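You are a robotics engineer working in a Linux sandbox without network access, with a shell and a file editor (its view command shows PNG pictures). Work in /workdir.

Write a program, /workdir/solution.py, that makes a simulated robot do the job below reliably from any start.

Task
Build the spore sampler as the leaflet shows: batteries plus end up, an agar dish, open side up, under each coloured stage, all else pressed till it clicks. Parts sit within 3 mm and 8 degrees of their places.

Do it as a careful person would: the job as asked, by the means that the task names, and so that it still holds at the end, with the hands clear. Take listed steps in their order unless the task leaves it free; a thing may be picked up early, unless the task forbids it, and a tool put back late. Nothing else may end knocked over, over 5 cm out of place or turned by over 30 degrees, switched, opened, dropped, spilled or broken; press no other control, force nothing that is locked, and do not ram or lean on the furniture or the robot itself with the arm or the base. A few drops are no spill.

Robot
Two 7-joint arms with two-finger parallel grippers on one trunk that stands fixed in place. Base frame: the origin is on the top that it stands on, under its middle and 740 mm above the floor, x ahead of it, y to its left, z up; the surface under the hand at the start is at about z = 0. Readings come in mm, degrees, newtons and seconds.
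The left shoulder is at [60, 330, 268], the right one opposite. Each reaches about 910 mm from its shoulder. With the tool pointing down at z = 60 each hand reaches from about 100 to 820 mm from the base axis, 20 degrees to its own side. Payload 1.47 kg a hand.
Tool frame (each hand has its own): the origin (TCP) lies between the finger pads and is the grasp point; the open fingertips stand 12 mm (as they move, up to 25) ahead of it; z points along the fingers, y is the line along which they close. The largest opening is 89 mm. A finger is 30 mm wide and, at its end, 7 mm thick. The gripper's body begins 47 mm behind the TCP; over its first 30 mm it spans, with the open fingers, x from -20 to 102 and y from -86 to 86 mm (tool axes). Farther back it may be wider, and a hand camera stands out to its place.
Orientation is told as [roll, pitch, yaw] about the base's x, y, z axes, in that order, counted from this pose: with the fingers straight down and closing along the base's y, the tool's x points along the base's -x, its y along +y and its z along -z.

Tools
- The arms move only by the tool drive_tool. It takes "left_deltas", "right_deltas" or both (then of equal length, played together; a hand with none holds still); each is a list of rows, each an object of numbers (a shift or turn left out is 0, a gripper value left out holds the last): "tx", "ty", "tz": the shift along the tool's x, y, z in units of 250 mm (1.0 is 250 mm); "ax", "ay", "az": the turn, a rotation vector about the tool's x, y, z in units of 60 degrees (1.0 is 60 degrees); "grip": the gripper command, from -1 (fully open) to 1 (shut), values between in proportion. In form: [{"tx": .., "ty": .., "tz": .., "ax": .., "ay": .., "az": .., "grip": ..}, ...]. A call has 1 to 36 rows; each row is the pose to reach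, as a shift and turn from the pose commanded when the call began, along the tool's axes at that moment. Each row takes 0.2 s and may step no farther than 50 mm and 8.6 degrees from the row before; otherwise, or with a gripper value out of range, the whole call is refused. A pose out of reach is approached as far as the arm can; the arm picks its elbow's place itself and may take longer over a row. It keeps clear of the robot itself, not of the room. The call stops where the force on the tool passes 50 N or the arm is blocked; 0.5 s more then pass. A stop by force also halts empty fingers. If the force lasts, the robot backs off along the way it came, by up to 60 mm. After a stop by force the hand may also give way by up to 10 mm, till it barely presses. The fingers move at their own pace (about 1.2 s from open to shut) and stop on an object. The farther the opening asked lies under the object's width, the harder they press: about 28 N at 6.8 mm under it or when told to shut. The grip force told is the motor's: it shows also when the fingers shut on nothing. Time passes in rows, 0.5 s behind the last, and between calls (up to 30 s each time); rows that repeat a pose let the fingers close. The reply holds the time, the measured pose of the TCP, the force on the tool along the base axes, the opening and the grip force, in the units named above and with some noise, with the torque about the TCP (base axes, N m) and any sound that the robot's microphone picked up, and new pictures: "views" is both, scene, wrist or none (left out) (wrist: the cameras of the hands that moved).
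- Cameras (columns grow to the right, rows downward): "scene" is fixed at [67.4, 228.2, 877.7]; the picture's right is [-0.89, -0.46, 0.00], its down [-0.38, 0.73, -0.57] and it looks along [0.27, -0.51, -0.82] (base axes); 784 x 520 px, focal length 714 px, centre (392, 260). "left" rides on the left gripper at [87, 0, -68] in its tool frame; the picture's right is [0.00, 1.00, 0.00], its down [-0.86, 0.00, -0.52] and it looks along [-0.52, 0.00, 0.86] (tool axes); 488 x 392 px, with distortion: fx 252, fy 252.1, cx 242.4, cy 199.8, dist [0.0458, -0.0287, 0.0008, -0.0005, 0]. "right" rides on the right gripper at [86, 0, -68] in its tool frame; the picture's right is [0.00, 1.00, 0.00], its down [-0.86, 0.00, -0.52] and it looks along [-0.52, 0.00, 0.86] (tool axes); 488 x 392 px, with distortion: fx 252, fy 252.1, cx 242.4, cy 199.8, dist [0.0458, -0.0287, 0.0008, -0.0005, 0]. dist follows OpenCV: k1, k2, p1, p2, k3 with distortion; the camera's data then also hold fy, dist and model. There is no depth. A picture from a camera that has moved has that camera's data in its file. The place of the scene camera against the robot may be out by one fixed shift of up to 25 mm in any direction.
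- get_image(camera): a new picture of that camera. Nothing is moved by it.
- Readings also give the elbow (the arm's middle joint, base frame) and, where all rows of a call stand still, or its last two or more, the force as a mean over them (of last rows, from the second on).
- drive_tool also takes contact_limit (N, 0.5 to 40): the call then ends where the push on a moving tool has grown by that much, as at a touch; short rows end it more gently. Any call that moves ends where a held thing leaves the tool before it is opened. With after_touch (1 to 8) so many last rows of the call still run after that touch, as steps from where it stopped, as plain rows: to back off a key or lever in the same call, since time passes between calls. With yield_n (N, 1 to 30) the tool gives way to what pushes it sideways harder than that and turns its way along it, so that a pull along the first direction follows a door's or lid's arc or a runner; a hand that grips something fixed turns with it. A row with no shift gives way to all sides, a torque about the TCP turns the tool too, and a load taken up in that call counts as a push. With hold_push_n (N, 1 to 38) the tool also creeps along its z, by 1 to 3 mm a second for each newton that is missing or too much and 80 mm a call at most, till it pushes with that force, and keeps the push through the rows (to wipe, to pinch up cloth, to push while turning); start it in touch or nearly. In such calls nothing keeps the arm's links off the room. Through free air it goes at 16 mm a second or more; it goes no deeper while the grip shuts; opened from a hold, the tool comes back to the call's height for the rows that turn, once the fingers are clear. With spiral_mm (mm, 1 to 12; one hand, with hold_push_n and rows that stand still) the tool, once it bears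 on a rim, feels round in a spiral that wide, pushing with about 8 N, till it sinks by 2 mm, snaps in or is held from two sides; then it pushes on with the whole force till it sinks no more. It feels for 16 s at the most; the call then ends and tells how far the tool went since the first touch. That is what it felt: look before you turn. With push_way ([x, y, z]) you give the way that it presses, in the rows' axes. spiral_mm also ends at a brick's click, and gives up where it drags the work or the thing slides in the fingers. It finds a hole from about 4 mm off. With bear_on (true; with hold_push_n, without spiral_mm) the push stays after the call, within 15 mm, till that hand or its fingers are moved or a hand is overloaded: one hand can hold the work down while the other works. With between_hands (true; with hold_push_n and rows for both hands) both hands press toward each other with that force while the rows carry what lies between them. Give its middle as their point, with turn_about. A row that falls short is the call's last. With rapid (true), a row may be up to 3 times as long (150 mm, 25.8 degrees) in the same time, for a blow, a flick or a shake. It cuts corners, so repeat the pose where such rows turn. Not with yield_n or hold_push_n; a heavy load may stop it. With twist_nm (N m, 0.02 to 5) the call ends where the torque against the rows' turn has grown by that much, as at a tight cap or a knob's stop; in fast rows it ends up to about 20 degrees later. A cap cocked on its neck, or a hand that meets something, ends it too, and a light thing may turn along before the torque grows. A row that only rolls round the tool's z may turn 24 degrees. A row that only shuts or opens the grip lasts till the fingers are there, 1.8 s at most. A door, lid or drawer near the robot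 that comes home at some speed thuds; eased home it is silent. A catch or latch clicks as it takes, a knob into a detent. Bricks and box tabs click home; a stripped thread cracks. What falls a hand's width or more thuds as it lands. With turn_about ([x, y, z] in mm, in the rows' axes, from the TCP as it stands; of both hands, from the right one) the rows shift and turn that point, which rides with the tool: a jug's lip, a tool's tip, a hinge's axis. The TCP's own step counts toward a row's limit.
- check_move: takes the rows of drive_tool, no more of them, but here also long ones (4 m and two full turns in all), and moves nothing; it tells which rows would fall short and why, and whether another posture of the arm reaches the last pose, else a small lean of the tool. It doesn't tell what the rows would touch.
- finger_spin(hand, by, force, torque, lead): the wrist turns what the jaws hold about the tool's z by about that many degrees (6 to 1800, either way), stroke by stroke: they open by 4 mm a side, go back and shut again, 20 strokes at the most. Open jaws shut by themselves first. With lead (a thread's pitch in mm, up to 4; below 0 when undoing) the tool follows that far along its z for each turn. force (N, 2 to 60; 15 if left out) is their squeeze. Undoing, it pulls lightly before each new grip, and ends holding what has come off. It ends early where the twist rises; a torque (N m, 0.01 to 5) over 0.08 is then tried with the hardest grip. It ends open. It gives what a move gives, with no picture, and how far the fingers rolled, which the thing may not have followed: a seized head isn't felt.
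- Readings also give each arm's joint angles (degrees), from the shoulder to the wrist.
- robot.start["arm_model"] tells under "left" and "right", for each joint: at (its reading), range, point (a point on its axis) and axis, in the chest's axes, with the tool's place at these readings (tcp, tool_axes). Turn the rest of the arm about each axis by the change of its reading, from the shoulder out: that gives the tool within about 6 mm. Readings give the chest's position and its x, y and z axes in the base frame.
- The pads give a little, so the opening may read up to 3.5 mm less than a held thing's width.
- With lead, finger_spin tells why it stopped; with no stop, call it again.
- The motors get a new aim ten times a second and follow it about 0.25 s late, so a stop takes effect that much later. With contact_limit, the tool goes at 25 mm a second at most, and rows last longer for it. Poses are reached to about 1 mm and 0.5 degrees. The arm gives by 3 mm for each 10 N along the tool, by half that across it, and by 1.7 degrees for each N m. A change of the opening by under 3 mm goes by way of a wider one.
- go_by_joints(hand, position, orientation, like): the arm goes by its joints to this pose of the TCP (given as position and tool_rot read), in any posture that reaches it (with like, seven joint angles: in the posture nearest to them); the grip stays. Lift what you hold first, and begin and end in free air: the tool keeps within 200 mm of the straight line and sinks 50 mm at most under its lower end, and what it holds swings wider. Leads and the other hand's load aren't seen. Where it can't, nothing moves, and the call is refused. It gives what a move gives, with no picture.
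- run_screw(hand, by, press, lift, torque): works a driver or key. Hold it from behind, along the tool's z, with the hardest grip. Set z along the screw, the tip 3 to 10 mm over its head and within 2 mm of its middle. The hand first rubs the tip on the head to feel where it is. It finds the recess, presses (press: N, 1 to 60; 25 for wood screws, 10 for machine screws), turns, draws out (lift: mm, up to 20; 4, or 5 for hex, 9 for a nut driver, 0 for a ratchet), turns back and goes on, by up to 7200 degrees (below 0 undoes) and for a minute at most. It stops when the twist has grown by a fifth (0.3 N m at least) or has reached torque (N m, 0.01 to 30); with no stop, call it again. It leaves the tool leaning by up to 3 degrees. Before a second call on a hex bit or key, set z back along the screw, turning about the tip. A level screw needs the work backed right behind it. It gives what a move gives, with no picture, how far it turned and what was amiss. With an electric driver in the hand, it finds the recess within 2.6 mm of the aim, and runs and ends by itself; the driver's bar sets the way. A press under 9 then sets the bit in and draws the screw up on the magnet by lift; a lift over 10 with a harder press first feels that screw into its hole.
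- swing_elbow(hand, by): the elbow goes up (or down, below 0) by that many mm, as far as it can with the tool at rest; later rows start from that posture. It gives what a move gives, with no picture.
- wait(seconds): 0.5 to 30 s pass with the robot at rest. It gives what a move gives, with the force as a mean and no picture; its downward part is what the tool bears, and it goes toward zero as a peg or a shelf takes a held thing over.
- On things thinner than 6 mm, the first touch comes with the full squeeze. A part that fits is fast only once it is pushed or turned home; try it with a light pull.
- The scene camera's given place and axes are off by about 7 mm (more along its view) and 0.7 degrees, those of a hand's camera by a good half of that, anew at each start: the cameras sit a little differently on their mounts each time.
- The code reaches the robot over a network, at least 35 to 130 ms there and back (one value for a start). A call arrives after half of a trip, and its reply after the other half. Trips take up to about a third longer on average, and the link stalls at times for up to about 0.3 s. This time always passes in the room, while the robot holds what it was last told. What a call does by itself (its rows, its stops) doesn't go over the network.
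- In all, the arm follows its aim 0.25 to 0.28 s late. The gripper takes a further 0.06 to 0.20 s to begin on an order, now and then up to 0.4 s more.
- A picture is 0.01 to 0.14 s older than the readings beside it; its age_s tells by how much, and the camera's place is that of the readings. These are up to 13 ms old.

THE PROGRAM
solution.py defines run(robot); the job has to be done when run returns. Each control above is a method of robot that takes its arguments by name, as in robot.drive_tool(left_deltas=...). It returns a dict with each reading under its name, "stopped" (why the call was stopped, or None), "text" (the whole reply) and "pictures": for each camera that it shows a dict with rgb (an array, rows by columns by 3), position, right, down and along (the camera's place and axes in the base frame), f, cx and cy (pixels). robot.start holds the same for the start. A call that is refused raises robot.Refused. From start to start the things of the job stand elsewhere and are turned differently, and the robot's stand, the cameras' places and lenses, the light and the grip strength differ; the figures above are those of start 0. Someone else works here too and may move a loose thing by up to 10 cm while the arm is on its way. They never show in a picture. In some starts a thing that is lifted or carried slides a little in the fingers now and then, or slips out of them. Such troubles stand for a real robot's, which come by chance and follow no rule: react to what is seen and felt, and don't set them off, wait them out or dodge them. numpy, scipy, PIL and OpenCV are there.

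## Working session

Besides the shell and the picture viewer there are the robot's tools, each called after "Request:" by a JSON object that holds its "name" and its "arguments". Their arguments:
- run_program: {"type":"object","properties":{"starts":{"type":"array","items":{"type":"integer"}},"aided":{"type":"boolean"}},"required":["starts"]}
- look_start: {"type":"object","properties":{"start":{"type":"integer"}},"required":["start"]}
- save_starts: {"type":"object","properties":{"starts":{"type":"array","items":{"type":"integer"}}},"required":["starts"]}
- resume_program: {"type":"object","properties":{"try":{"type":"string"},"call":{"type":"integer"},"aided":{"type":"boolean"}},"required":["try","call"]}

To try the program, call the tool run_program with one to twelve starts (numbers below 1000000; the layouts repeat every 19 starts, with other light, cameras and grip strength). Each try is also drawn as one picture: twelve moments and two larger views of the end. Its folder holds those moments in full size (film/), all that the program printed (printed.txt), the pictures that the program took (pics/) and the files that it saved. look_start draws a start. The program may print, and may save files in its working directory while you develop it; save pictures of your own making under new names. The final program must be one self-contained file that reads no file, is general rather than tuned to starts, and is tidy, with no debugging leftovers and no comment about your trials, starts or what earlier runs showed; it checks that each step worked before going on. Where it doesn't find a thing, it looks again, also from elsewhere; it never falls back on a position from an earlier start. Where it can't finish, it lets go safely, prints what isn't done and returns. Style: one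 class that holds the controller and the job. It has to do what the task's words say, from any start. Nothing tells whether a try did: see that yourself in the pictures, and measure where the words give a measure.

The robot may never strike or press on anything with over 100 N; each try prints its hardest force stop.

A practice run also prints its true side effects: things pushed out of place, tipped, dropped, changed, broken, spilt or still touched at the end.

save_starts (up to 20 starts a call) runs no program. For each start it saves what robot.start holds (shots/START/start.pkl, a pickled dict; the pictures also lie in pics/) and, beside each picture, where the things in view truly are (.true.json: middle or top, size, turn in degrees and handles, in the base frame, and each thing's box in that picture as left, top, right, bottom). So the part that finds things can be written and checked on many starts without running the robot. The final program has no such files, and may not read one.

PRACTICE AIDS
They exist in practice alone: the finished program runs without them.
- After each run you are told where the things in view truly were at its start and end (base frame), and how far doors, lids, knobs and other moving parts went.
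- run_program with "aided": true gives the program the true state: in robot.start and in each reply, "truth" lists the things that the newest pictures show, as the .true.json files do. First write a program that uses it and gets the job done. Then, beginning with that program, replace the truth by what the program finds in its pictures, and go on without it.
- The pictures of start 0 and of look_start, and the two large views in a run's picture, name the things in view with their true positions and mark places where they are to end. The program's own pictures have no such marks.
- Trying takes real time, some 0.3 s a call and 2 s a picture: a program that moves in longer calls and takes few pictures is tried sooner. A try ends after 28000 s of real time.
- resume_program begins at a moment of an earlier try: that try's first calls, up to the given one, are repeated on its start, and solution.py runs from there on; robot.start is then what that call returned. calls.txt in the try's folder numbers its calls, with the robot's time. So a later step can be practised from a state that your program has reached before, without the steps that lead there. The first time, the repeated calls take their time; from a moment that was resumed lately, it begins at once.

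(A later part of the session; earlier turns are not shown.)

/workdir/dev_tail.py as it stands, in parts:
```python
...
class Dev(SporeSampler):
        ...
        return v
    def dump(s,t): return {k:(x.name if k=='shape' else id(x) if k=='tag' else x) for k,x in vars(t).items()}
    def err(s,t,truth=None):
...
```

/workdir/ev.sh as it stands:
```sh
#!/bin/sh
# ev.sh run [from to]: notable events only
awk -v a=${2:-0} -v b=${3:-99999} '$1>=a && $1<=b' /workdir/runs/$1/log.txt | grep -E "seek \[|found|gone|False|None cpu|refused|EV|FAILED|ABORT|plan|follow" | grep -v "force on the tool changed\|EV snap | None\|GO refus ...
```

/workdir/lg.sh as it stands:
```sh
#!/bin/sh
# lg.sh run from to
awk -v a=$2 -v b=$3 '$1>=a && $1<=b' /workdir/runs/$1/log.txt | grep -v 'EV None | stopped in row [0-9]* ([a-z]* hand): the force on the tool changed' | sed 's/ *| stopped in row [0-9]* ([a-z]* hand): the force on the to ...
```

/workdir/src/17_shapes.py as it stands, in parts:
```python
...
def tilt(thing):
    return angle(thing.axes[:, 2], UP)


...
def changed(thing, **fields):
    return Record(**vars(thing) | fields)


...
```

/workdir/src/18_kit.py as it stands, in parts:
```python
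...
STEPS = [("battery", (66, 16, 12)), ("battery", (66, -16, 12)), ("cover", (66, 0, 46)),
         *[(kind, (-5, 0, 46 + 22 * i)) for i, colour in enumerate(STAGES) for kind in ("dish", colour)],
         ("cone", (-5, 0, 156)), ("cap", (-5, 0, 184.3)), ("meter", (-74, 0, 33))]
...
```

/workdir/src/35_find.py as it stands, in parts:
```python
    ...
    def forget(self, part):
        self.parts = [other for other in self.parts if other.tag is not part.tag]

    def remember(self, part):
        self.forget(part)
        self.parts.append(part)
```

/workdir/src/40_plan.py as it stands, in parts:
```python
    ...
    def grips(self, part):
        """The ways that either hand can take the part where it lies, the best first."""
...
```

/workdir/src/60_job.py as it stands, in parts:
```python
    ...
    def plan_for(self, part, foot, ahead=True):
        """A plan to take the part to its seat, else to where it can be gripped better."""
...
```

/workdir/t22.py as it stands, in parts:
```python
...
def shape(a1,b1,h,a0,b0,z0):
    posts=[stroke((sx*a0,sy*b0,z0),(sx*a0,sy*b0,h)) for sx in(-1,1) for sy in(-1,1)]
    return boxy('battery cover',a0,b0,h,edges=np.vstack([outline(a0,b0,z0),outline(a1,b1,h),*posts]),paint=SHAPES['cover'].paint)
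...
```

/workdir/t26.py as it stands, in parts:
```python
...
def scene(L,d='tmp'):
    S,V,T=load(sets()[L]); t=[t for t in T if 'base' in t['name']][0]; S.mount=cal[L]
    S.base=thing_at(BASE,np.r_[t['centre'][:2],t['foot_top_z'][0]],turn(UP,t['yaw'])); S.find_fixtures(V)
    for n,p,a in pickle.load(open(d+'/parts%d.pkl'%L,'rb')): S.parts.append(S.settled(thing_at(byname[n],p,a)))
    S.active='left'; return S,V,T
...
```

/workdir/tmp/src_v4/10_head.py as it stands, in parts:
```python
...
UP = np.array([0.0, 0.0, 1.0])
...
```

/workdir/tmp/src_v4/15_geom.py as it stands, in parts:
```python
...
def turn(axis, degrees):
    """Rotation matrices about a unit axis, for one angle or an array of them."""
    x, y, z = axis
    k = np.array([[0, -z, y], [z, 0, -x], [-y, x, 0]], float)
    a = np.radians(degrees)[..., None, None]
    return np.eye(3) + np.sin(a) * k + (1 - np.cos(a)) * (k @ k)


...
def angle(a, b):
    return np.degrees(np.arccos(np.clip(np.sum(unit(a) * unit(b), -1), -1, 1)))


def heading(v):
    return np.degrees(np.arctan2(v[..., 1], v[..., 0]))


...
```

Request:
{"name": "run_program", "arguments": {"starts": [50,51,52,53,54,55,56,57,58,59,60,61], "aided": true}}

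```text
start 50: the program crashed; ended at 1603 s after 1076 calls; force stops 0; side effects: none; picture: runs/029_start50/film.png
truly, at the start (base frame, mm): sampler base middle [393.0, -280.0, 35.0], turned -90.0 degrees; agar dish middle [535.0, -551.0, 14.0], turned 82.0 degrees; agar dish middle [53.0, -545.0, 8.0], turned -87.0 degrees; agar dish middle [314.0, -304.0, 17.0], turned -50.0 degrees; agar dish middle [162.0, -641.0, 8.0], turned 113.0 degrees; agar dish middle [449.0, -473.0, 17.0], turned -150.0 degrees; sampler battery middle [228.0, -487.0, 34.0], turned 37.0 degrees; sampler battery middle [193.0, -334.0, 34.0], turned -17.0 degrees; purple jet stage middle [213.0, -22.0, 23.0], turned 125.0 degrees; blue jet stage middle [502.0, 4.0, 23.0], turned -123.0 degrees; green jet stage middle [483.0, -85.0, 23.0], turned -90.0 degrees; yellow jet stage middle [408.0, 0.0, 23.0], turned 180.0 degrees; red jet stage middle [380.0, -103.0, 23.0], turned -137.0 degrees; inlet cone middle [227.0, -129.0, 29.0], turned -135.0 degrees; dust cap middle [326.0, -494.0, 17.0], turned 72.0 degrees; battery cover middle [258.0, -550.0, 20.0], turned -90.0 degrees
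truly, at the end (base frame, mm): sampler base middle [393.0, -280.0, 35.0], turned -90.0 degrees; purple jet stage middle [393.0, -275.0, 69.0], turned 148.0 degrees; blue jet stage middle [393.0, -275.0, 91.0], turned -41.0 degrees; green jet stage middle [393.0, -275.0, 113.0], turned -127.0 degrees; yellow jet stage middle [393.0, -275.0, 135.0], turned 151.0 degrees; red jet stage middle [393.0, -275.0, 157.0], turned -171.0 degrees; inlet cone middle [393.0, -275.0, 186.0], turned -177.0 degrees; dust cap middle [393.0, -275.0, 202.0], turned 121.0 degrees; flow meter middle [393.0, -206.0, 80.0], turned -127.0 degrees; battery cover middle [393.0, -346.0, 66.0], turned -90.0 degrees
The spore sampler is built.
938 1380s END t 1380 net 9 pops 3
Traceback (most recent call last):
  File "solution.py", line 1708, in run
    pickle.dump(dict(meta=s.meta,start={k:v for k,v in robot.start.items() if k!='pictures'}),open('meta.pkl','wb'))
    ~~~~~~~~~~~^^^^^^^^^^^^^^^^^^^^^^^^^^^^^^^^^^^^^^^^^^^^^^^^^^^^^^^^^^^^^^^^^^^^^^^^^^^^^^^^^^^^^^^^^^^^^^^^^^^^^
AttributeError: Can't get local object 'turned.<locals>.distance'

start 51: the program crashed; ended at 1399 s after 968 calls; force stops 0; side effects: none; picture: runs/029_start51/film.png
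truly, at the start (base frame, mm): sampler base middle [451.0, -35.0, 35.0], turned -100.0 degrees; agar dish middle [337.0, -116.0, 17.0], turned -177.0 degrees; agar dish middle [126.0, -115.0, 8.0], turned 4.0 degrees; agar dish middle [177.0, -265.0, 13.0], turned -176.0 degrees; agar dish middle [348.0, -247.0, 17.0], turned 64.0 degrees; agar dish middle [595.0, -374.0, 8.0], turned 80.0 degrees; sampler battery middle [150.0, 52.0, 13.0], turned 89.0 degrees; sampler battery middle [312.0, -482.0, 25.0], turned 161.0 degrees; purple jet stage middle [256.0, -21.0, 23.0], turned 32.0 degrees; blue jet stage middle [536.0, 195.0, 21.0], turned -176.0 degrees; green jet stage middle [483.0, 115.0, 23.0], turned -90.0 degrees; yellow jet stage middle [378.0, 205.0, 23.0], turned -90.0 degrees; red jet stage middle [284.0, 164.0, 23.0], turned 31.0 degrees; inlet cone middle [311.0, 71.0, 29.0], turned -67.0 degrees; dust cap middle [217.0, -95.0, 17.0], turned 13.0 degrees; flow meter middle [332.0, -61.0, 47.0], turned 117.0 degrees
truly, at the end (base frame, mm): sampler base middle [451.0, -35.0, 35.0], turned -100.0 degrees; purple jet stage middle [452.0, -30.0, 69.0], turned 8.0 degrees; blue jet stage middle [452.0, -30.0, 91.0], turned 161.0 degrees; green jet stage middle [452.0, -30.0, 113.0], turned -98.0 degrees; yellow jet stage middle [452.0, -30.0, 135.0], turned -116.0 degrees; red jet stage middle [452.0, -30.0, 157.0], turned 7.0 degrees; inlet cone middle [452.0, -30.0, 186.0], turned -93.0 degrees; dust cap middle [452.0, -30.0, 202.0], turned 45.0 degrees; flow meter middle [464.0, 38.0, 80.0], turned -74.0 degrees; battery cover middle [440.0, -100.0, 66.0], turned 80.0 degrees
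The spore sampler is built.
711 1043s END t 1043 net 9 pops 4
Traceback (most recent call last):
  File "solution.py", line 1708, in run
    pickle.dump(dict(meta=s.meta,start={k:v for k,v in robot.start.items() if k!='pictures'}),open('meta.pkl','wb'))
    ~~~~~~~~~~~^^^^^^^^^^^^^^^^^^^^^^^^^^^^^^^^^^^^^^^^^^^^^^^^^^^^^^^^^^^^^^^^^^^^^^^^^^^^^^^^^^^^^^^^^^^^^^^^^^^^^
AttributeError: Can't get local object 'turned.<locals>.distance'

start 52: the program crashed; ended at 1410 s after 1025 calls; force stops 0; side effects: none; picture: runs/029_start52/film.png
truly, at the start (base frame, mm): sampler base middle [393.0, -80.0, 35.0], turned -90.0 degrees; agar dish middle [252.0, -234.0, 17.0], turned -7.0 degrees; agar dish middle [542.0, -366.0, 13.0], turned -13.0 degrees; agar dish middle [411.0, -296.0, 17.0], turned -18.0 degrees; agar dish middle [297.0, -107.0, 17.0], turned -9.0 degrees; agar dish middle [155.0, -185.0, 8.0], turned -132.0 degrees; sampler battery middle [295.0, -167.0, 34.0], turned 6.0 degrees; sampler battery middle [328.0, -364.0, 34.0], turned -17.0 degrees; purple jet stage middle [303.0, 79.0, 23.0], turned -122.0 degrees; blue jet stage middle [468.0, 205.0, 23.0], turned -90.0 degrees; green jet stage middle [483.0, 115.0, 23.0], turned -90.0 degrees; yellow jet stage middle [211.0, 171.0, 23.0], turned 5.0 degrees; red jet stage middle [292.0, 168.0, 23.0], turned -123.0 degrees; inlet cone middle [203.0, -101.0, 29.0], turned 74.0 degrees; dust cap middle [179.0, 30.0, 13.0], turned -96.0 degrees; flow meter middle [246.0, -164.0, 47.0], turned 12.0 degrees
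truly, at the end (base frame, mm): sampler base middle [393.0, -80.0, 35.0], turned -90.0 degrees; purple jet stage middle [393.0, -75.0, 69.0], turned -121.0 degrees; blue jet stage middle [393.0, -75.0, 91.0], turned -122.0 degrees; green jet stage middle [393.0, -75.0, 113.0], turned -102.0 degrees; yellow jet stage middle [393.0, -75.0, 135.0], turned -27.0 degrees; red jet stage middle [393.0, -75.0, 157.0], turned -153.0 degrees; inlet cone middle [393.0, -75.0, 186.0], turned 107.0 degrees; dust cap middle [393.0, -75.0, 203.0], turned -37.0 degrees; flow meter middle [393.0, -6.0, 80.0], turned -108.0 degrees; battery cover middle [393.0, -146.0, 66.0], turned -90.0 degrees
The spore sampler is built.
780 1071s END t 1071 net 9 pops 6
Traceback (most recent call last):
  File "solution.py", line 1708, in run
    pickle.dump(dict(meta=s.meta,start={k:v for k,v in robot.start.items() if k!='pictures'}),open('meta.pkl','wb'))
    ~~~~~~~~~~~^^^^^^^^^^^^^^^^^^^^^^^^^^^^^^^^^^^^^^^^^^^^^^^^^^^^^^^^^^^^^^^^^^^^^^^^^^^^^^^^^^^^^^^^^^^^^^^^^^^^^
AttributeError: Can't get local object 'turned.<locals>.distance'

start 53: the program crashed; ended at 1103 s after 804 calls; force stops 0; side effects: none; picture: runs/029_start53/film.png
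truly, at the start (base frame, mm): sampler base middle [393.0, -130.0, 35.0], turned -90.0 degrees; agar dish middle [494.0, -144.0, 17.0], turned 69.0 degrees; agar dish middle [456.0, -292.0, 17.0], turned 159.0 degrees; agar dish middle [260.0, -371.0, 17.0], turned 74.0 degrees; agar dish middle [200.0, -301.0, 17.0], turned 122.0 degrees; agar dish middle [378.0, -334.0, 17.0], turned 167.0 degrees; sampler battery middle [227.0, -97.0, 34.0], turned 51.0 degrees; sampler battery middle [302.0, -73.0, 34.0], turned -121.0 degrees; purple jet stage middle [380.0, 48.0, 23.0], turned 115.0 degrees; blue jet stage middle [480.0, 89.0, 23.0], turned -61.0 degrees; green jet stage middle [271.0, 151.0, 23.0], turned 57.0 degrees; yellow jet stage middle [380.0, 136.0, 23.0], turned -120.0 degrees; red jet stage middle [175.0, 11.0, 20.0], turned -81.0 degrees; inlet cone middle [167.0, -173.0, 25.0], turned -5.0 degrees; dust cap middle [228.0, -188.0, 17.0], turned -95.0 degrees; flow meter middle [271.0, -179.0, 47.0], turned -94.0 degrees
truly, at the end (base frame, mm): sampler base middle [393.0, -130.0, 35.0], turned -90.0 degrees; purple jet stage middle [393.0, -125.0, 69.0], turned 100.0 degrees; blue jet stage middle [393.0, -125.0, 91.0], turned -77.0 degrees; green jet stage middle [393.0, -125.0, 113.0], turned 16.0 degrees; yellow jet stage middle [393.0, -125.0, 135.0], turned -135.0 degrees; red jet stage middle [393.0, -125.0, 157.0], turned -46.0 degrees; inlet cone middle [393.0, -125.0, 186.0], turned 39.0 degrees; dust cap middle [393.0, -125.0, 203.0], turned -81.0 degrees; flow meter middle [393.0, -56.0, 80.0], turned -86.0 degrees; battery cover middle [393.0, -196.0, 66.0], turned 90.0 degrees
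The spore sampler is built.
696 950s END t 950 net 9 pops 1
Traceback (most recent call last):
  File "solution.py", line 1708, in run
    pickle.dump(dict(meta=s.meta,start={k:v for k,v in robot.start.items() if k!='pictures'}),open('meta.pkl','wb'))
    ~~~~~~~~~~~^^^^^^^^^^^^^^^^^^^^^^^^^^^^^^^^^^^^^^^^^^^^^^^^^^^^^^^^^^^^^^^^^^^^^^^^^^^^^^^^^^^^^^^^^^^^^^^^^^^^^
AttributeError: Can't get local object 'turned.<locals>.distance'

start 54: the program crashed; ended at 1359 s after 920 calls; force stops 0; side effects: none; picture: runs/029_start54/film.png
truly, at the start (base frame, mm): sampler base middle [394.0, -218.0, 35.0], turned 80.0 degrees; agar dish middle [437.0, -7.0, 17.0], turned -92.0 degrees; agar dish middle [567.0, -297.0, 8.0], turned -78.0 degrees; agar dish middle [236.0, -441.0, 8.0], turned -80.0 degrees; agar dish middle [151.0, -212.0, 17.0], turned 7.0 degrees; agar dish middle [265.0, -191.0, 17.0], turned -25.0 degrees; sampler battery middle [447.0, 97.0, 34.0], turned -24.0 degrees; sampler battery middle [256.0, 91.0, 34.0], turned -43.0 degrees; purple jet stage middle [345.0, 101.0, 23.0], turned 84.0 degrees; blue jet stage middle [418.0, 255.0, 23.0], turned -90.0 degrees; green jet stage middle [433.0, 165.0, 23.0], turned -90.0 degrees; yellow jet stage middle [328.0, 255.0, 23.0], turned -90.0 degrees; red jet stage middle [233.0, 229.0, 23.0], turned 57.0 degrees; inlet cone middle [125.0, 183.0, 26.0], turned 108.0 degrees; dust cap middle [159.0, 110.0, 17.0], turned -67.0 degrees; flow meter middle [236.0, -364.0, 38.0], turned 104.0 degrees
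truly, at the end (base frame, mm): sampler base middle [395.0, -218.0, 35.0], turned 80.0 degrees; agar dish middle [394.0, -224.0, 129.0], turned 27.0 degrees; purple jet stage middle [394.0, -223.0, 69.0], turned 60.0 degrees; blue jet stage middle [394.0, -223.0, 91.0], turned -130.0 degrees; green jet stage middle [394.0, -223.0, 113.0], turned -129.0 degrees; yellow jet stage middle [394.0, -223.0, 135.0], turned -144.0 degrees; red jet stage middle [394.0, -223.0, 157.0], turned 2.0 degrees; inlet cone middle [394.0, -223.0, 186.0], turned 22.0 degrees; dust cap middle [394.0, -223.0, 203.0], turned -121.0 degrees; flow meter middle [382.0, -291.0, 80.0], turned 51.0 degrees; battery cover middle [405.0, -153.0, 66.0], turned 80.0 degrees
The spore sampler is built.
585 843s END t 843 net 9 pops 1
Traceback (most recent call last):
  File "solution.py", line 1708, in run
    pickle.dump(dict(meta=s.meta,start={k:v for k,v in robot.start.items() if k!='pictures'}),open('meta.pkl','wb'))
    ~~~~~~~~~~~^^^^^^^^^^^^^^^^^^^^^^^^^^^^^^^^^^^^^^^^^^^^^^^^^^^^^^^^^^^^^^^^^^^^^^^^^^^^^^^^^^^^^^^^^^^^^^^^^^^^^
AttributeError: Can't get local object 'turned.<locals>.distance'

start 55: the program crashed; ended at 1277 s after 920 calls; force stops 0; side effects: none; picture: runs/029_start55/film.png
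truly, at the start (base frame, mm): sampler base middle [393.0, -130.0, 35.0], turned -90.0 degrees; agar dish middle [264.0, -278.0, 17.0], turned 77.0 degrees; agar dish middle [249.0, -489.0, 8.0], turned 133.0 degrees; agar dish middle [485.0, -64.0, 17.0], turned 61.0 degrees; agar dish middle [304.0, -192.0, 17.0], turned 101.0 degrees; agar dish middle [205.0, -148.0, 17.0], turned 100.0 degrees; sampler battery middle [130.0, -226.0, 25.0], turned 47.0 degrees; sampler battery middle [363.0, -426.0, 34.0], turned 33.0 degrees; purple jet stage middle [563.0, 132.0, 14.0], turned 178.0 degrees; blue jet stage middle [468.0, 155.0, 23.0], turned -90.0 degrees; green jet stage middle [479.0, 47.0, 23.0], turned -109.0 degrees; yellow jet stage middle [315.0, 97.0, 23.0], turned 170.0 degrees; red jet stage middle [190.0, 111.0, 23.0], turned 81.0 degrees; inlet cone middle [191.0, -70.0, 29.0], turned 115.0 degrees; dust cap middle [174.0, 8.0, 8.0], turned -62.0 degrees; flow meter middle [211.0, -238.0, 47.0], turned -119.0 degrees
truly, at the end (base frame, mm): sampler base middle [393.0, -130.0, 35.0], turned -90.0 degrees; purple jet stage middle [393.0, -125.0, 69.0], turned 164.0 degrees; blue jet stage middle [393.0, -125.0, 91.0], turned -120.0 degrees; green jet stage middle [393.0, -125.0, 113.0], turned -124.0 degrees; yellow jet stage middle [393.0, -125.0, 135.0], turned 150.0 degrees; red jet stage middle [393.0, -125.0, 157.0], turned 34.0 degrees; inlet cone middle [393.0, -125.0, 186.0], turned 81.0 degrees; dust cap middle [393.0, -125.0, 203.0], turned -93.0 degrees; flow meter middle [393.0, -56.0, 80.0], turned 120.0 degrees; battery cover middle [393.0, -196.0, 66.0], turned 90.0 degrees
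The spore sampler is built.
654 889s END t 889 net 9 pops 0
Traceback (most recent call last):
  File "solution.py", line 1708, in run
    pickle.dump(dict(meta=s.meta,start={k:v for k,v in robot.start.items() if k!='pictures'}),open('meta.pkl','wb'))
    ~~~~~~~~~~~^^^^^^^^^^^^^^^^^^^^^^^^^^^^^^^^^^^^^^^^^^^^^^^^^^^^^^^^^^^^^^^^^^^^^^^^^^^^^^^^^^^^^^^^^^^^^^^^^^^^^
AttributeError: Can't get local object 'turned.<locals>.distance'

start 56: the program crashed; ended at 1077 s after 758 calls; force stops 0; side effects: none; picture: runs/029_start56/film.png
truly, at the start (base frame, mm): sampler base middle [393.0, -80.0, 35.0], turned -90.0 degrees; agar dish middle [426.0, -229.0, 17.0], turned -87.0 degrees; agar dish middle [477.0, -351.0, 17.0], turned 28.0 degrees; agar dish middle [495.0, 9.0, 17.0], turned -85.0 degrees; agar dish middle [579.0, -368.0, 8.0], turned 147.0 degrees; agar dish middle [414.0, -340.0, 17.0], turned 75.0 degrees; sampler battery middle [401.0, -287.0, 34.0], turned 83.0 degrees; sampler battery middle [354.0, -445.0, 25.0], turned -12.0 degrees; purple jet stage middle [193.0, 166.0, 23.0], turned 179.0 degrees; blue jet stage middle [388.0, 92.0, 23.0], turned -122.0 degrees; green jet stage middle [590.0, 191.0, 14.0], turned 30.0 degrees; yellow jet stage middle [378.0, 205.0, 23.0], turned -90.0 degrees; red jet stage middle [140.0, 86.0, 14.0], turned -165.0 degrees; inlet cone middle [173.0, -24.0, 26.0], turned 168.0 degrees; dust cap middle [116.0, -115.0, 8.0], turned 40.0 degrees; flow meter middle [203.0, -202.0, 47.0], turned 106.0 degrees
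truly, at the end (base frame, mm): sampler base middle [393.0, -80.0, 35.0], turned -90.0 degrees; purple jet stage middle [393.0, -75.0, 69.0], turned 150.0 degrees; blue jet stage middle [393.0, -75.0, 91.0], turned -138.0 degrees; green jet stage middle [393.0, -75.0, 113.0], turned -1.0 degrees; yellow jet stage middle [393.0, -75.0, 135.0], turned -105.0 degrees; red jet stage middle [393.0, -75.0, 157.0], turned 150.0 degrees; inlet cone middle [393.0, -75.0, 186.0], turned 123.0 degrees; dust cap middle [393.0, -75.0, 202.0], turned 71.0 degrees; flow meter middle [393.0, -6.0, 80.0], turned -28.0 degrees; battery cover middle [393.0, -146.0, 66.0], turned 90.0 degrees
The spore sampler is built.
658 929s END t 929 net 9 pops 3
Traceback (most recent call last):
  File "solution.py", line 1708, in run
    pickle.dump(dict(meta=s.meta,start={k:v for k,v in robot.start.items() if k!='pictures'}),open('meta.pkl','wb'))
    ~~~~~~~~~~~^^^^^^^^^^^^^^^^^^^^^^^^^^^^^^^^^^^^^^^^^^^^^^^^^^^^^^^^^^^^^^^^^^^^^^^^^^^^^^^^^^^^^^^^^^^^^^^^^^^^^
AttributeError: Can't get local object 'turned.<locals>.distance'

start 57: the program crashed; ended at 1098 s after 763 calls; force stops 0; side effects: none; picture: runs/029_start57/film.png
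truly, at the start (base frame, mm): sampler base middle [415.0, -246.0, 35.0], turned 105.0 degrees; agar dish middle [304.0, -667.0, 8.0], turned -94.0 degrees; agar dish middle [277.0, -560.0, 17.0], turned -68.0 degrees; agar dish middle [271.0, -448.0, 17.0], turned 136.0 degrees; agar dish middle [134.0, -471.0, 8.0], turned 177.0 degrees; agar dish middle [421.0, -553.0, 17.0], turned 146.0 degrees; sampler battery middle [422.0, -484.0, 34.0], turned 113.0 degrees; sampler battery middle [201.0, -633.0, 25.0], turned 164.0 degrees; purple jet stage middle [207.0, -122.0, 23.0], turned 20.0 degrees; blue jet stage middle [563.0, 0.0, 14.0], turned -13.0 degrees; green jet stage middle [483.0, -85.0, 23.0], turned -90.0 degrees; yellow jet stage middle [378.0, 5.0, 23.0], turned -90.0 degrees; red jet stage middle [294.0, -77.0, 23.0], turned 59.0 degrees; inlet cone middle [276.0, -213.0, 29.0], turned -127.0 degrees; dust cap middle [446.0, -415.0, 17.0], turned 3.0 degrees; flow meter middle [205.0, -41.0, 47.0], turned -154.0 degrees
truly, at the end (base frame, mm): sampler base middle [415.0, -246.0, 35.0], turned 105.0 degrees; purple jet stage middle [416.0, -251.0, 69.0], turned 35.0 degrees; blue jet stage middle [416.0, -251.0, 91.0], turned -28.0 degrees; green jet stage middle [416.0, -251.0, 113.0], turned -106.0 degrees; yellow jet stage middle [416.0, -251.0, 135.0], turned -121.0 degrees; red jet stage middle [416.0, -251.0, 157.0], turned 28.0 degrees; inlet cone middle [416.0, -251.0, 186.0], turned -142.0 degrees; dust cap middle [416.0, -251.0, 202.0], turned 34.0 degrees; flow meter middle [434.0, -317.0, 80.0], turned 56.0 degrees; battery cover middle [397.0, -182.0, 66.0], turned -75.0 degrees
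The spore sampler is built.
661 956s END t 956 net 9 pops 1
Traceback (most recent call last):
  File "solution.py", line 1708, in run
    pickle.dump(dict(meta=s.meta,start={k:v for k,v in robot.start.items() if k!='pictures'}),open('meta.pkl','wb'))
    ~~~~~~~~~~~^^^^^^^^^^^^^^^^^^^^^^^^^^^^^^^^^^^^^^^^^^^^^^^^^^^^^^^^^^^^^^^^^^^^^^^^^^^^^^^^^^^^^^^^^^^^^^^^^^^^^
AttributeError: Can't get local object 'turned.<locals>.distance'

start 58: the program crashed; ended at 897 s after 584 calls; force stops 0; side effects: none; picture: runs/029_start58/film.png
truly, at the start (base frame, mm): sampler base middle [393.0, -130.0, 35.0], turned -90.0 degrees; agar dish middle [484.0, -94.0, 17.0], turned 66.0 degrees; agar dish middle [490.0, -202.0, 17.0], turned -60.0 degrees; agar dish middle [341.0, -273.0, 17.0], turned -177.0 degrees; agar dish middle [269.0, -496.0, 8.0], turned -80.0 degrees; agar dish middle [175.0, -333.0, 13.0], turned 9.0 degrees; sampler battery middle [447.0, -374.0, 34.0], turned 104.0 degrees; sampler battery middle [311.0, -34.0, 34.0], turned -147.0 degrees; purple jet stage middle [181.0, -135.0, 21.0], turned -151.0 degrees; blue jet stage middle [473.0, 146.0, 23.0], turned -52.0 degrees; green jet stage middle [471.0, 20.0, 23.0], turned -154.0 degrees; yellow jet stage middle [361.0, 118.0, 23.0], turned -167.0 degrees; red jet stage middle [248.0, 114.0, 23.0], turned 8.0 degrees; inlet cone middle [197.0, -15.0, 29.0], turned -91.0 degrees; dust cap middle [367.0, 49.0, 17.0], turned -176.0 degrees; flow meter middle [373.0, -366.0, 47.0], turned -59.0 degrees
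truly, at the end (base frame, mm): sampler base middle [393.0, -130.0, 35.0], turned -90.0 degrees; agar dish middle [269.0, -496.0, 8.0], turned -80.0 degrees; agar dish middle [175.0, -333.0, 13.0], turned 9.0 degrees; purple jet stage middle [393.0, -125.0, 69.0], turned -94.0 degrees; blue jet stage middle [393.0, -125.0, 91.0], turned -83.0 degrees; green jet stage middle [393.0, -125.0, 113.0], turned -168.0 degrees; yellow jet stage middle [361.0, 118.0, 23.0], turned -167.0 degrees; red jet stage middle [248.0, 114.0, 23.0], turned 7.0 degrees; inlet cone middle [197.0, -15.0, 29.0], turned -91.0 degrees; dust cap middle [367.0, 49.0, 17.0], turned -177.0 degrees; flow meter middle [373.0, -366.0, 47.0], turned -59.0 degrees; battery cover middle [393.0, -196.0, 66.0], turned 90.0 degrees
Not fitted: agar dish, yellow stage, agar dish, red stage, inlet cone, dust cap, flow meter
584 897s END t 897 net 4 pops 0
Traceback (most recent call last):
  File "solution.py", line 1708, in run
    pickle.dump(dict(meta=s.meta,start={k:v for k,v in robot.start.items() if k!='pictures'}),open('meta.pkl','wb'))
    ~~~~~~~~~~~^^^^^^^^^^^^^^^^^^^^^^^^^^^^^^^^^^^^^^^^^^^^^^^^^^^^^^^^^^^^^^^^^^^^^^^^^^^^^^^^^^^^^^^^^^^^^^^^^^^^^
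AttributeError: Can't get local object 'turned.<locals>.distance'

start 59: the program crashed; ended at 1493 s after 1143 calls; force stops 0; side effects: none; picture: runs/029_start59/film.png
truly, at the start (base frame, mm): sampler base middle [393.0, -80.0, 35.0], turned -90.0 degrees; agar dish middle [493.0, -213.0, 17.0], turned -157.0 degrees; agar dish middle [494.0, -305.0, 17.0], turned 31.0 degrees; agar dish middle [157.0, -78.0, 8.0], turned -65.0 degrees; agar dish middle [302.0, -75.0, 17.0], turned 19.0 degrees; agar dish middle [127.0, -252.0, 8.0], turned -121.0 degrees; sampler battery middle [334.0, -339.0, 34.0], turned 29.0 degrees; sampler battery middle [418.0, -253.0, 34.0], turned -40.0 degrees; purple jet stage middle [364.0, 116.0, 23.0], turned 136.0 degrees; blue jet stage middle [468.0, 205.0, 23.0], turned -90.0 degrees; green jet stage middle [483.0, 115.0, 23.0], turned -90.0 degrees; yellow jet stage middle [253.0, -8.0, 23.0], turned 178.0 degrees; red jet stage middle [212.0, 194.0, 23.0], turned -116.0 degrees; inlet cone middle [177.0, 110.0, 27.0], turned -84.0 degrees; dust cap middle [479.0, -34.0, 17.0], turned -66.0 degrees; flow meter middle [475.0, -112.0, 47.0], turned -107.0 degrees
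truly, at the end (base frame, mm): sampler base middle [393.0, -79.0, 35.0], turned -90.0 degrees; agar dish middle [394.0, -75.0, 151.0], turned -84.0 degrees; purple jet stage middle [393.0, -74.0, 69.0], turned 107.0 degrees; blue jet stage middle [393.0, -74.0, 91.0], turned -119.0 degrees; green jet stage middle [393.0, -74.0, 113.0], turned -115.0 degrees; yellow jet stage middle [393.0, -74.0, 135.0], turned 152.0 degrees; red jet stage middle [393.0, -75.0, 157.0], turned -158.0 degrees; inlet cone middle [393.0, -75.0, 186.0], turned -139.0 degrees; dust cap middle [393.0, -75.0, 203.0], turned -66.0 degrees; flow meter middle [393.0, -5.0, 80.0], turned -2.0 degrees; battery cover middle [393.0, -145.0, 66.0], turned -90.0 degrees
The spore sampler is built.
661 873s END t 873 net 9 pops 1
Traceback (most recent call last):
  File "solution.py", line 1708, in run
    pickle.dump(dict(meta=s.meta,start={k:v for k,v in robot.start.items() if k!='pictures'}),open('meta.pkl','wb'))
    ~~~~~~~~~~~^^^^^^^^^^^^^^^^^^^^^^^^^^^^^^^^^^^^^^^^^^^^^^^^^^^^^^^^^^^^^^^^^^^^^^^^^^^^^^^^^^^^^^^^^^^^^^^^^^^^^
AttributeError: Can't get local object 'turned.<locals>.distance'

start 60: the program crashed; ended at 1457 s after 966 calls; force stops 0; side effects: none; picture: runs/029_start60/film.png
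truly, at the start (base frame, mm): sampler base middle [393.0, 20.0, 35.0], turned -90.0 degrees; agar dish middle [296.0, -174.0, 17.0], turned 6.0 degrees; agar dish middle [288.0, -111.0, 17.0], turned 89.0 degrees; agar dish middle [165.0, -244.0, 8.0], turned -160.0 degrees; agar dish middle [243.0, -237.0, 17.0], turned -44.0 degrees; agar dish middle [129.0, 63.0, 8.0], turned 178.0 degrees; sampler battery middle [504.0, 98.0, 34.0], turned 168.0 degrees; sampler battery middle [381.0, -150.0, 34.0], turned -109.0 degrees; purple jet stage middle [402.0, 195.0, 23.0], turned -18.0 degrees; blue jet stage middle [272.0, 173.0, 23.0], turned 24.0 degrees; green jet stage middle [483.0, 215.0, 23.0], turned -90.0 degrees; yellow jet stage middle [172.0, 187.0, 19.0], turned -68.0 degrees; red jet stage middle [391.0, 304.0, 23.0], turned 159.0 degrees; inlet cone middle [552.0, 307.0, 25.0], turned 163.0 degrees; dust cap middle [241.0, -30.0, 17.0], turned -121.0 degrees; flow meter middle [295.0, 39.0, 47.0], turned -15.0 degrees
truly, at the end (base frame, mm): sampler base middle [394.0, 19.0, 35.0], turned -90.0 degrees; purple jet stage middle [394.0, 24.0, 69.0], turned -3.0 degrees; blue jet stage middle [394.0, 24.0, 91.0], turned -6.0 degrees; green jet stage middle [394.0, 24.0, 113.0], turned -91.0 degrees; yellow jet stage middle [394.0, 24.0, 135.0], turned -127.0 degrees; red jet stage middle [394.0, 24.0, 157.0], turned 114.0 degrees; inlet cone middle [394.0, 24.0, 186.0], turned 121.0 degrees; dust cap middle [394.0, 24.0, 203.0], turned -105.0 degrees; flow meter middle [394.0, 93.0, 80.0], turned -180.0 degrees; battery cover middle [394.0, -47.0, 66.0], turned -90.0 degrees
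The spore sampler is built.
863 1315s END t 1315 net 9 pops 19
Traceback (most recent call last):
  File "solution.py", line 1708, in run
    pickle.dump(dict(meta=s.meta,start={k:v for k,v in robot.start.items() if k!='pictures'}),open('meta.pkl','wb'))
    ~~~~~~~~~~~^^^^^^^^^^^^^^^^^^^^^^^^^^^^^^^^^^^^^^^^^^^^^^^^^^^^^^^^^^^^^^^^^^^^^^^^^^^^^^^^^^^^^^^^^^^^^^^^^^^^^
AttributeError: Can't get local object 'turned.<locals>.distance'

start 61: the program crashed; ended at 548 s after 219 calls; force stops 0; side effects: none; picture: runs/029_start61/film.png
truly, at the start (base frame, mm): sampler base middle [393.0, 20.0, 35.0], turned -90.0 degrees; agar dish middle [543.0, -246.0, 12.0], turned -145.0 degrees; agar dish middle [370.0, -273.0, 17.0], turned 179.0 degrees; agar dish middle [373.0, -118.0, 17.0], turned -4.0 degrees; agar dish middle [225.0, -41.0, 17.0], turned -163.0 degrees; agar dish middle [302.0, -18.0, 17.0], turned 169.0 degrees; sampler battery middle [217.0, -194.0, 34.0], turned -13.0 degrees; sampler battery middle [189.0, -322.0, 13.0], turned 179.0 degrees; purple jet stage middle [385.0, 193.0, 23.0], turned -135.0 degrees; blue jet stage middle [468.0, 305.0, 23.0], turned -90.0 degrees; green jet stage middle [483.0, 215.0, 23.0], turned -90.0 degrees; yellow jet stage middle [378.0, 305.0, 23.0], turned -90.0 degrees; red jet stage middle [143.0, 153.0, 14.0], turned 98.0 degrees; inlet cone middle [242.0, 84.0, 29.0], turned -14.0 degrees; dust cap middle [248.0, -103.0, 17.0], turned -92.0 degrees; flow meter middle [325.0, -246.0, 47.0], turned 57.0 degrees
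truly, at the end (base frame, mm): sampler base middle [393.0, 20.0, 35.0], turned -90.0 degrees; agar dish middle [543.0, -246.0, 12.0], turned -145.0 degrees; agar dish middle [370.0, -273.0, 17.0], turned 179.0 degrees; agar dish middle [373.0, -118.0, 17.0], turned -4.0 degrees; agar dish middle [225.0, -41.0, 17.0], turned -163.0 degrees; agar dish middle [302.0, -18.0, 17.0], turned 169.0 degrees; sampler battery middle [409.0, -46.0, 46.0], turned 46.0 degrees; sampler battery middle [189.0, -322.0, 13.0], turned 179.0 degrees; purple jet stage middle [385.0, 193.0, 23.0], turned -135.0 degrees; blue jet stage middle [468.0, 305.0, 23.0], turned -90.0 degrees; green jet stage middle [483.0, 215.0, 23.0], turned -90.0 degrees; yellow jet stage middle [378.0, 305.0, 23.0], turned -90.0 degrees; red jet stage middle [143.0, 153.0, 14.0], turned 98.0 degrees; inlet cone middle [242.0, 84.0, 29.0], turned -14.0 degrees; dust cap middle [248.0, -103.0, 17.0], turned -92.0 degrees; flow meter middle [325.0, -246.0, 47.0], turned 57.0 degrees
Not fitted: battery, battery cover, agar dish, purple stage, agar dish, blue stage, agar dish, green stage, agar dish, yellow stage, agar dish, red stage, inlet cone, dust cap, flow meter
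219 548s END t 548 net 0 pops 0
Traceback (most recent call last):
  File "solution.py", line 1708, in run
    pickle.dump(dict(meta=s.meta,start={k:v for k,v in robot.start.items() if k!='pictures'}),open('meta.pkl','wb'))
    ~~~~~~~~~~~^^^^^^^^^^^^^^^^^^^^^^^^^^^^^^^^^^^^^^^^^^^^^^^^^^^^^^^^^^^^^^^^^^^^^^^^^^^^^^^^^^^^^^^^^^^^^^^^^^^^^
AttributeError: Can't get local object 'turned.<locals>.distance'
```

```bash
cd /workdir && sed -i "s/else id(x) if k=='tag' else x) for k,x in vars(t).items()}/else id(x) if k=='tag' else x) for k,x in vars(t).items() if k!='appears'}/" dev_tail.py && ls runs/029_start58 runs/029_start58/pics | head -12; ls runs/029_start58/pics | wc -l; echo == 58; sed -n 1,2p runs/029_start58/log.txt | cut -c1-250; ./ev.sh 029_start58 | grep -v "plan .*True" | head -40; echo == 61; ./ev.sh 029_start61 | head -40
```

```text
runs/029_start58:
calls.txt
film
film.png
log.txt
meta.pkl
pics
printed.txt
solution.py

runs/029_start58/pics:
000_left.json
372
== 58
59 112s survey base [392.4, -129.8, 9.1] yaw -90 match 0.93 missing {} cpu 42
59 112s mounts {'left': array([ 1.3, -1.7,  1.3,  0.1, -0.2,  0.2]), 'right': array([-0.2, -3.8, -4.5, -0.2,  0.7,  0.2])}
117 218s seek [179 -420 18] {'cover': 1}
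125 229s found [38 41] cover [182 -420 7] tilt 11 like 0.73 match 0.77
130 243s seek [179 -420 18] {'cover': 1}
139 255s found [44 47] cover [171 -507 0] tilt 0 like 0.76 match 0.95
165 295s EV snap | stopped in row 1 (right hand): it sank and bears again or is held from two sides; the commanded pose is no
193 326s seek [180 -135 19] {'purple': 1}
201 338s found [59 62] purple stage [184 -135 6] tilt 16 like 0.64 match 0.80 ERR[-0 -0 -1] tilt17
364 537s seek [174 -333 12] {'dish': 1}
374 556s found [90 93] agar dish [174 -333 3] tilt 10 like 0.67 match 0.69 ERR[-1 -0 -2] tilt18
377 566s seek [173 -333 10] {'dish': 1}
385 577s found [95 98] agar dish [176 -333 5] tilt 18 like 0.70 match 0.83 ERR[-0 -0 -0] tilt18
390 587s seek [174 -333 12] {'dish': 1}
399 601s found [101 104] agar dish [177 -333 5] tilt 18 like 0.66 match 0.80 ERR[-0 -0 -0] tilt18
404 610s seek [174 -333 12] {'dish': 1}
413 621s found [107 110] agar dish [177 -333 5] tilt 18 like 0.67 match 0.80 ERR[-0 -0 -0] tilt18
418 632s seek [174 -333 12] {'dish': 1}
427 646s found [113 116] agar dish [177 -333 5] tilt 17 like 0.67 match 0.82 ERR[-0 -0 -0] tilt18
432 655s seek [173 -333 12] {'dish': 1}
441 666s found [119 122] agar dish [176 -333 5] tilt 18 like 0.67 match 0.79 ERR[-0 -0 -0] tilt18
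446 677s seek [174 -333 12] {'dish': 1}
455 690s found [125 128] agar dish [177 -333 5] tilt 18 like 0.67 match 0.83 ERR[-0 -0 -0] tilt18
460 699s seek [174 -333 12] {'dish': 1}
469 710s found [131 134] agar dish [177 -333 5] tilt 18 like 0.67 match 0.84 ERR[-0 -0 -0] tilt18
474 721s seek [174 -333 12] {'dish': 1}
483 733s found [137 140] agar dish [176 -333 5] tilt 18 like 0.69 match 0.84 ERR[-0 -0 -0] tilt18
488 743s seek [174 -333 12] {'dish': 1}
497 755s found [143 146] agar dish [176 -333 5] tilt 17 like 0.68 match 0.82 ERR[-0 -0 -0] tilt18
502 765s seek [174 -333 12] {'dish': 1}
511 777s found [149 152] agar dish [177 -333 5] tilt 18 like 0.67 match 0.79 ERR[-0 -0 -0] tilt18
516 787s seek [174 -333 12] {'dish': 1}
525 799s found [155 158] agar dish [177 -333 5] tilt 18 like 0.69 match 0.84 ERR[-0 -0 -0] tilt18
530 809s seek [174 -333 12] {'dish': 1}
539 821s found [161 164] agar dish [177 -333 5] tilt 18 like 0.68 match 0.83 ERR[-0 -0 -0] tilt18
544 831s seek [174 -333 12] {'dish': 1}
553 843s found [167 170] agar dish [177 -333 5] tilt 18 like 0.68 match 0.82 ERR[-0 -0 -0] tilt18
558 854s seek [174 -333 12] {'dish': 1}
567 865s found [173 176] agar dish [177 -333 5] tilt 18 like 0.67 match 0.82 ERR[-0 -0 -0] tilt18
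572 875s seek [174 -333 12] {'dish': 1}
581 889s found [179 182] agar dish [176 -333 5] tilt 16 like 0.68 match 0.85 ERR[-0 -0 -0] tilt18
581 889s FAILED dish
== 61
62 113s plan battery [215 -193 9] tilt 0 left cost 11 lean 0/0 w 26 open 38 seat True
87 174s seek [189 -321 12] {'battery': 1}
97 191s found [32 35] battery [189 -296 12] tilt 93 like 0.50 match 0.79 ERR[0 0 -1] tilt90
97 191s plan battery [189 -296 12] tilt 93 None
97 191s seek [189 -321 11] {'battery': 1}
105 218s found [36 39] battery [189 -296 12] tilt 93 like 0.47 match 0.81 ERR[0 0 -1] tilt90
105 218s plan battery [189 -296 12] tilt 93 None
105 218s seek [189 -321 11] {'battery': 1}
113 244s found [40 43] battery [189 -296 12] tilt 93 like 0.53 match 0.80 ERR[0 0 -1] tilt90
113 244s plan battery [189 -296 12] tilt 94 None
113 244s seek [189 -321 11] {'battery': 1}
121 267s found [44 47] battery [189 -296 13] tilt 94 like 0.52 match 0.81 ERR[0 0 -1] tilt90
121 267s plan battery [189 -296 13] tilt 94 None
121 267s seek [189 -321 11] {'battery': 1}
129 289s found [48 51] battery [189 -296 13] tilt 93 like 0.54 match 0.82 ERR[0 0 -1] tilt90
129 289s plan battery [189 -296 13] tilt 94 None
129 289s seek [189 -321 11] {'battery': 1}
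137 312s found [52 55] battery [189 -296 12] tilt 93 like 0.53 match 0.82 ERR[0 0 -2] tilt90
137 312s plan battery [189 -296 12] tilt 93 None
137 312s seek [189 -321 11] {'battery': 1}
145 334s found [56 59] battery [189 -296 12] tilt 92 like 0.55 match 0.85 ERR[0 0 -1] tilt90
145 334s plan battery [189 -296 12] tilt 93 None
145 334s seek [189 -321 11] {'battery': 1}
153 356s found [60 63] battery [189 -296 12] tilt 92 like 0.50 match 0.80 ERR[0 0 -1] tilt90
153 356s plan battery [189 -296 12] tilt 93 None
153 356s seek [189 -321 11] {'battery': 1}
161 379s found [64 67] battery [189 -296 13] tilt 93 like 0.50 match 0.79 ERR[0 0 -1] tilt90
161 379s plan battery [189 -296 13] tilt 94 None
161 379s seek [189 -321 11] {'battery': 1}
169 400s found [68 71] battery [189 -296 12] tilt 93 like 0.54 match 0.85 ERR[0 0 -1] tilt90
169 400s plan battery [189 -296 12] tilt 93 None
169 400s seek [189 -321 11] {'battery': 1}
177 423s found [72 75] battery [189 -296 12] tilt 93 like 0.51 match 0.83 ERR[0 0 -1] tilt90
177 423s plan battery [189 -296 12] tilt 93 None
177 423s seek [189 -321 11] {'battery': 1}
185 446s found [76 79] battery [189 -296 12] tilt 93 like 0.53 match 0.84 ERR[0 0 -1] tilt90
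185 446s plan battery [189 -296 12] tilt 93 None
185 446s seek [189 -321 11] {'battery': 1}
193 469s found [80 83] battery [189 -296 12] tilt 91 like 0.53 match 0.74 ERR[0 0 -0] tilt90
193 469s plan battery [189 -296 12] tilt 91 None
```

```bash
cd /workdir && ./lg.sh 029_start58 374 404; ls runs/029_start58/pics | sed -n 186,200p; cat runs/029_start58/pics/$(ls runs/029_start58/pics | grep json | sed -n 100p) | cut -c1-600; ./lg.sh 029_start61 0 62 | head -22
```

```text
374 556s found [90 93] agar dish [174.4 -333.6 3.2] tilt 10.5 like 0.67 match 0.69 ERR[-1.9 -0.5 -2.5] tilt18 cpu 1
374 556s seek done {}
374 556s plan agar dish [174.4 -333.6 3.2] tilt 10 right cost 29.8 lean 45/35 w 39 open 51 seat True cpu 3.9
377 566s sight v94 agar dish [172.0 -333.8 3.2] tilt 10.5 like 0.24 match 0.31 ERR[-4.3 -0.7 -2.5] tilt18 moved [-2.4 -0.2 0.0]
377 566s seek [173.1 -333.5 10.5] {'dish': 1}
385 577s found [95 98] agar dish [176.9 -333.3 5.3] tilt 18.1 like 0.70 match 0.83 ERR[-0.4 -0.3 -0.5] tilt18 cpu 1
385 577s seek done {}
385 577s plan agar dish [176.9 -333.3 5.3] tilt 18 right cost 33.7 lean 60/42 w 39 open 51 seat True cpu 3.6
388 586s sight v99 agar dish [176.6 -333.5 5.3] tilt 18.1 like 0.47 match 0.78 ERR[-0.7 -0.5 -0.5] tilt18 moved [-0.3 -0.2 -0.0]
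390 587s sight v100 agar dish [176.2 -333.5 5.3] tilt 18.1 like 0.20 match 0.60 ERR[-1.1 -0.5 -0.5] tilt18 moved [-0.4 -0.0 -0.0]
390 587s seek [174.3 -333.5 12.5] {'dish': 1}
399 601s found [101 104] agar dish [177.0 -333.3 5.3] tilt 18.2 like 0.66 match 0.80 ERR[-0.3 -0.2 -0.5] tilt18 cpu 1
399 601s seek done {}
399 601s plan agar dish [177.0 -333.3 5.3] tilt 18 right cost 32.4 lean 60/42 w 39 open 51 seat True cpu 3.5
402 608s sight v105 agar dish [176.3 -333.6 5.3] tilt 18.2 like 0.50 match 0.83 ERR[-1.0 -0.6 -0.5] tilt18 moved [-0.7 -0.3 0.0]
404 610s sight v106 agar dish [175.9 -333.6 5.3] tilt 18.2 like 0.19 match 0.58 ERR[-1.4 -0.6 -0.5] tilt18 moved [-0.4 -0.0 -0.0]
404 610s seek [174.0 -333.6 12.5] {'dish': 1}
385_left.png
407_right.json
407_right.png
409_right.json
409_right.png
411_right.json
411_right.png
413_right.json
413_right.png
416_right.json
416_right.png
418_right.json
418_right.png
420_right.json
420_right.png
{"position": [281.5, -263.3, 354.8], "right": [0.5474, -0.8369, -0.0029], "down": [-0.7796, -0.5112, 0.3617], "along": [-0.3042, -0.1958, -0.9323], "f": 252.0, "cx": 242.4, "cy": 199.8, "fy": 252.1, "dist": [0.0458, -0.0287, 0.0008, -0.0005, 0], "model": "radial", "age_s": 0.027}
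62 113s survey base [392.6 20.7 8.8] yaw -90 match 0.96 missing {} cpu 63
62 113s mounts {'left': array([ 1. 3.2 5.6 -0.2 0.1 0.2]) 'right': array([-1.2 1.5 6.1 0.4 0.4 -0.2])}
62 113s battery [215.9 -193.3 9.0] tilt 0.0 like 0.44 match 0.84 ERR[-1.1 0.7 -0.1] tilt0
62 113s battery cover [448.7 -244.1 9.0] tilt 0.0 like 0.74 match 0.77 
62 113s agar dish [372.6 -117.7 9.0] tilt 0.0 like 0.80 match 0.79 ERR[-0.4 0.3 -0.5] tilt0
62 113s agar dish [301.7 -17.5 9.0] tilt 0.0 like 0.79 match 0.86 ERR[-0.3 0.5 -0.5] tilt0
62 113s agar dish [224.2 -40.2 9.0] tilt 0.0 like 0.76 match 0.79 ERR[-0.8 0.8 -0.5] tilt0
62 113s agar dish [369.4 -272.4 9.0] tilt 0.0 like 0.75 match 0.92 ERR[-0.6 0.6 -0.5] tilt0
62 113s agar dish [540.9 -245.4 4.1] tilt 17.5 like 0.66 match 0.81 ERR[0.2 0.5 -0.7] tilt16
62 113s purple stage [384.8 194.2 9.0] tilt 0.0 like 0.65 match 0.73 ERR[-0.2 1.2 -0.5] tilt0
62 113s blue stage [467.6 306.2 9.0] tilt 0.0 like 0.61 match 0.71 ERR[-0.4 1.2 -0.5] tilt0
62 113s green stage [483.2 215.6 9.0] tilt 0.0 like 0.73 match 0.83 ERR[0.2 0.6 -0.5] tilt0
62 113s yellow stage [377.7 305.4 9.0] tilt 0.0 like 0.63 match 0.85 ERR[-0.3 0.4 -0.5] tilt0
62 113s red stage [142.5 153.7 0.0] tilt 0.0 like 0.71 match 0.74 ERR[-0.5 0.7 -0.5] tilt0
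62 113s inlet cone [241.4 84.6 9.0] tilt 0.0 like 0.70 match 0.77 ERR[-0.6 0.6 0.0] tilt0
62 113s dust cap [246.7 -103.1 9.0] tilt 0.0 like 0.74 match 0.92 ERR[-1.3 -0.1 -0.1] tilt0
62 113s flow meter [324.1 -245.4 9.0] tilt 0.0 like 0.44 match 0.86 ERR[-0.9 0.6 -0.6] tilt0
62 113s battery [189.3 -296.6 12.6] tilt 90.3 like 0.45 match 0.84 ERR[0.1 0.5 -0.5] tilt90
62 113s == install battery
62 113s plan battery [215.9 -193.3 9.0] tilt 0 left cost 11.1 lean 0/0 w 26 open 38 seat True cpu 3.3
```

```bash
cd /workdir && cat t26.py | head -20; cat > t46.py <<'EOF'
from t26 import *
S=scene(4)
S=S[0] if isinstance(S,tuple) else S
b=[p for p in S.parts if p.shape.name=='battery']
for p in b: print(p.place,tilt(p),p.axes[:,2])
lying=[p for p in b if tilt(p)>45][0]; S.forget([p for p in b if p is not lying][0]); S.active='left'
S.seat=S.base.place
for t,dz in (90,0),(93,0),(93,-0.7),(88,0):
    p=changed(lying,axes=turn(UP,heading(lying.axes[:,2]))@turn((0,1,0),t)); p.place=np.array([189.3,-296.6,12.6+dz]); S.remember(p)
    g=S.grips(p); print(t,dz,len(g),[(x.hand,round(x.cost,1),x.hold.width,x.opening,int(angle(x.way.axes[:,2],-UP))) for x in g[:5]])
    t0=time.time(); pl=S.plan_for(p,STEPS[1][1]); print('  plan',pl and (pl.hand,pl.cost,pl.target.place,tilt(pl.target)),time.time()-t0)
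EOF
python3 t46.py
```

```text
from off import *
cal=pickle.load(open('tmp/cal.pkl','rb')); byname={s.name:s for s in SHAPES.values()}
def scene(L,d='tmp'):
    S,V,T=load(sets()[L]); t=[t for t in T if 'base' in t['name']][0]; S.mount=cal[L]
    S.base=thing_at(BASE,np.r_[t['centre'][:2],t['foot_top_z'][0]],turn(UP,t['yaw'])); S.find_fixtures(V)
    for n,p,a in pickle.load(open(d+'/parts%d.pkl'%L,'rb')): S.parts.append(S.settled(thing_at(byname[n],p,a)))
    S.active='left'; return S,V,T
if __name__=='__main__':
  for L in (4,5,13):
    for d in ('tmp/src_v1','tmp'):
        S,V,T=scene(L,d); p=[p for p in S.parts if tilt(p)>60][0]; print(L,d,p.place,p.axes[:,2])
    for hold in S.holds(p):
        r=[]
        for h in HANDS:
            w=S.ways(h,hold,p,(hold.width,hold.width+7)); 
            if w: r.append((h,'%.1f'%w[0].cost,'pitch %.0f'%angle(w[0].axes[:,2],-UP),'seat',len(S.ways(h,hold,S.seat_for(p,(66,16,12)),(26,35))),'free',[len(S.ways(h,hold,t,(26,35))) for t in S.free_spots(p)]))
        if r: print('  lean %.0f'%angle(hold.axes[:,2],-UP),hold.place,r)
[ 189.98 -297.53   11.82] 89.18746840300881 [-0.01 -1.    0.01]
[ 217.27 -194.61    9.  ] 0.00011459665254114654 [0. 0. 1.]
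90 0 0 []
  plan None 3.144921064376831
93 0 0 []
  plan None 2.038774251937866
93 -0.7 0 []
  plan None 1.9902968406677246
88 0 0 []
  plan None 2.82804012298584
```

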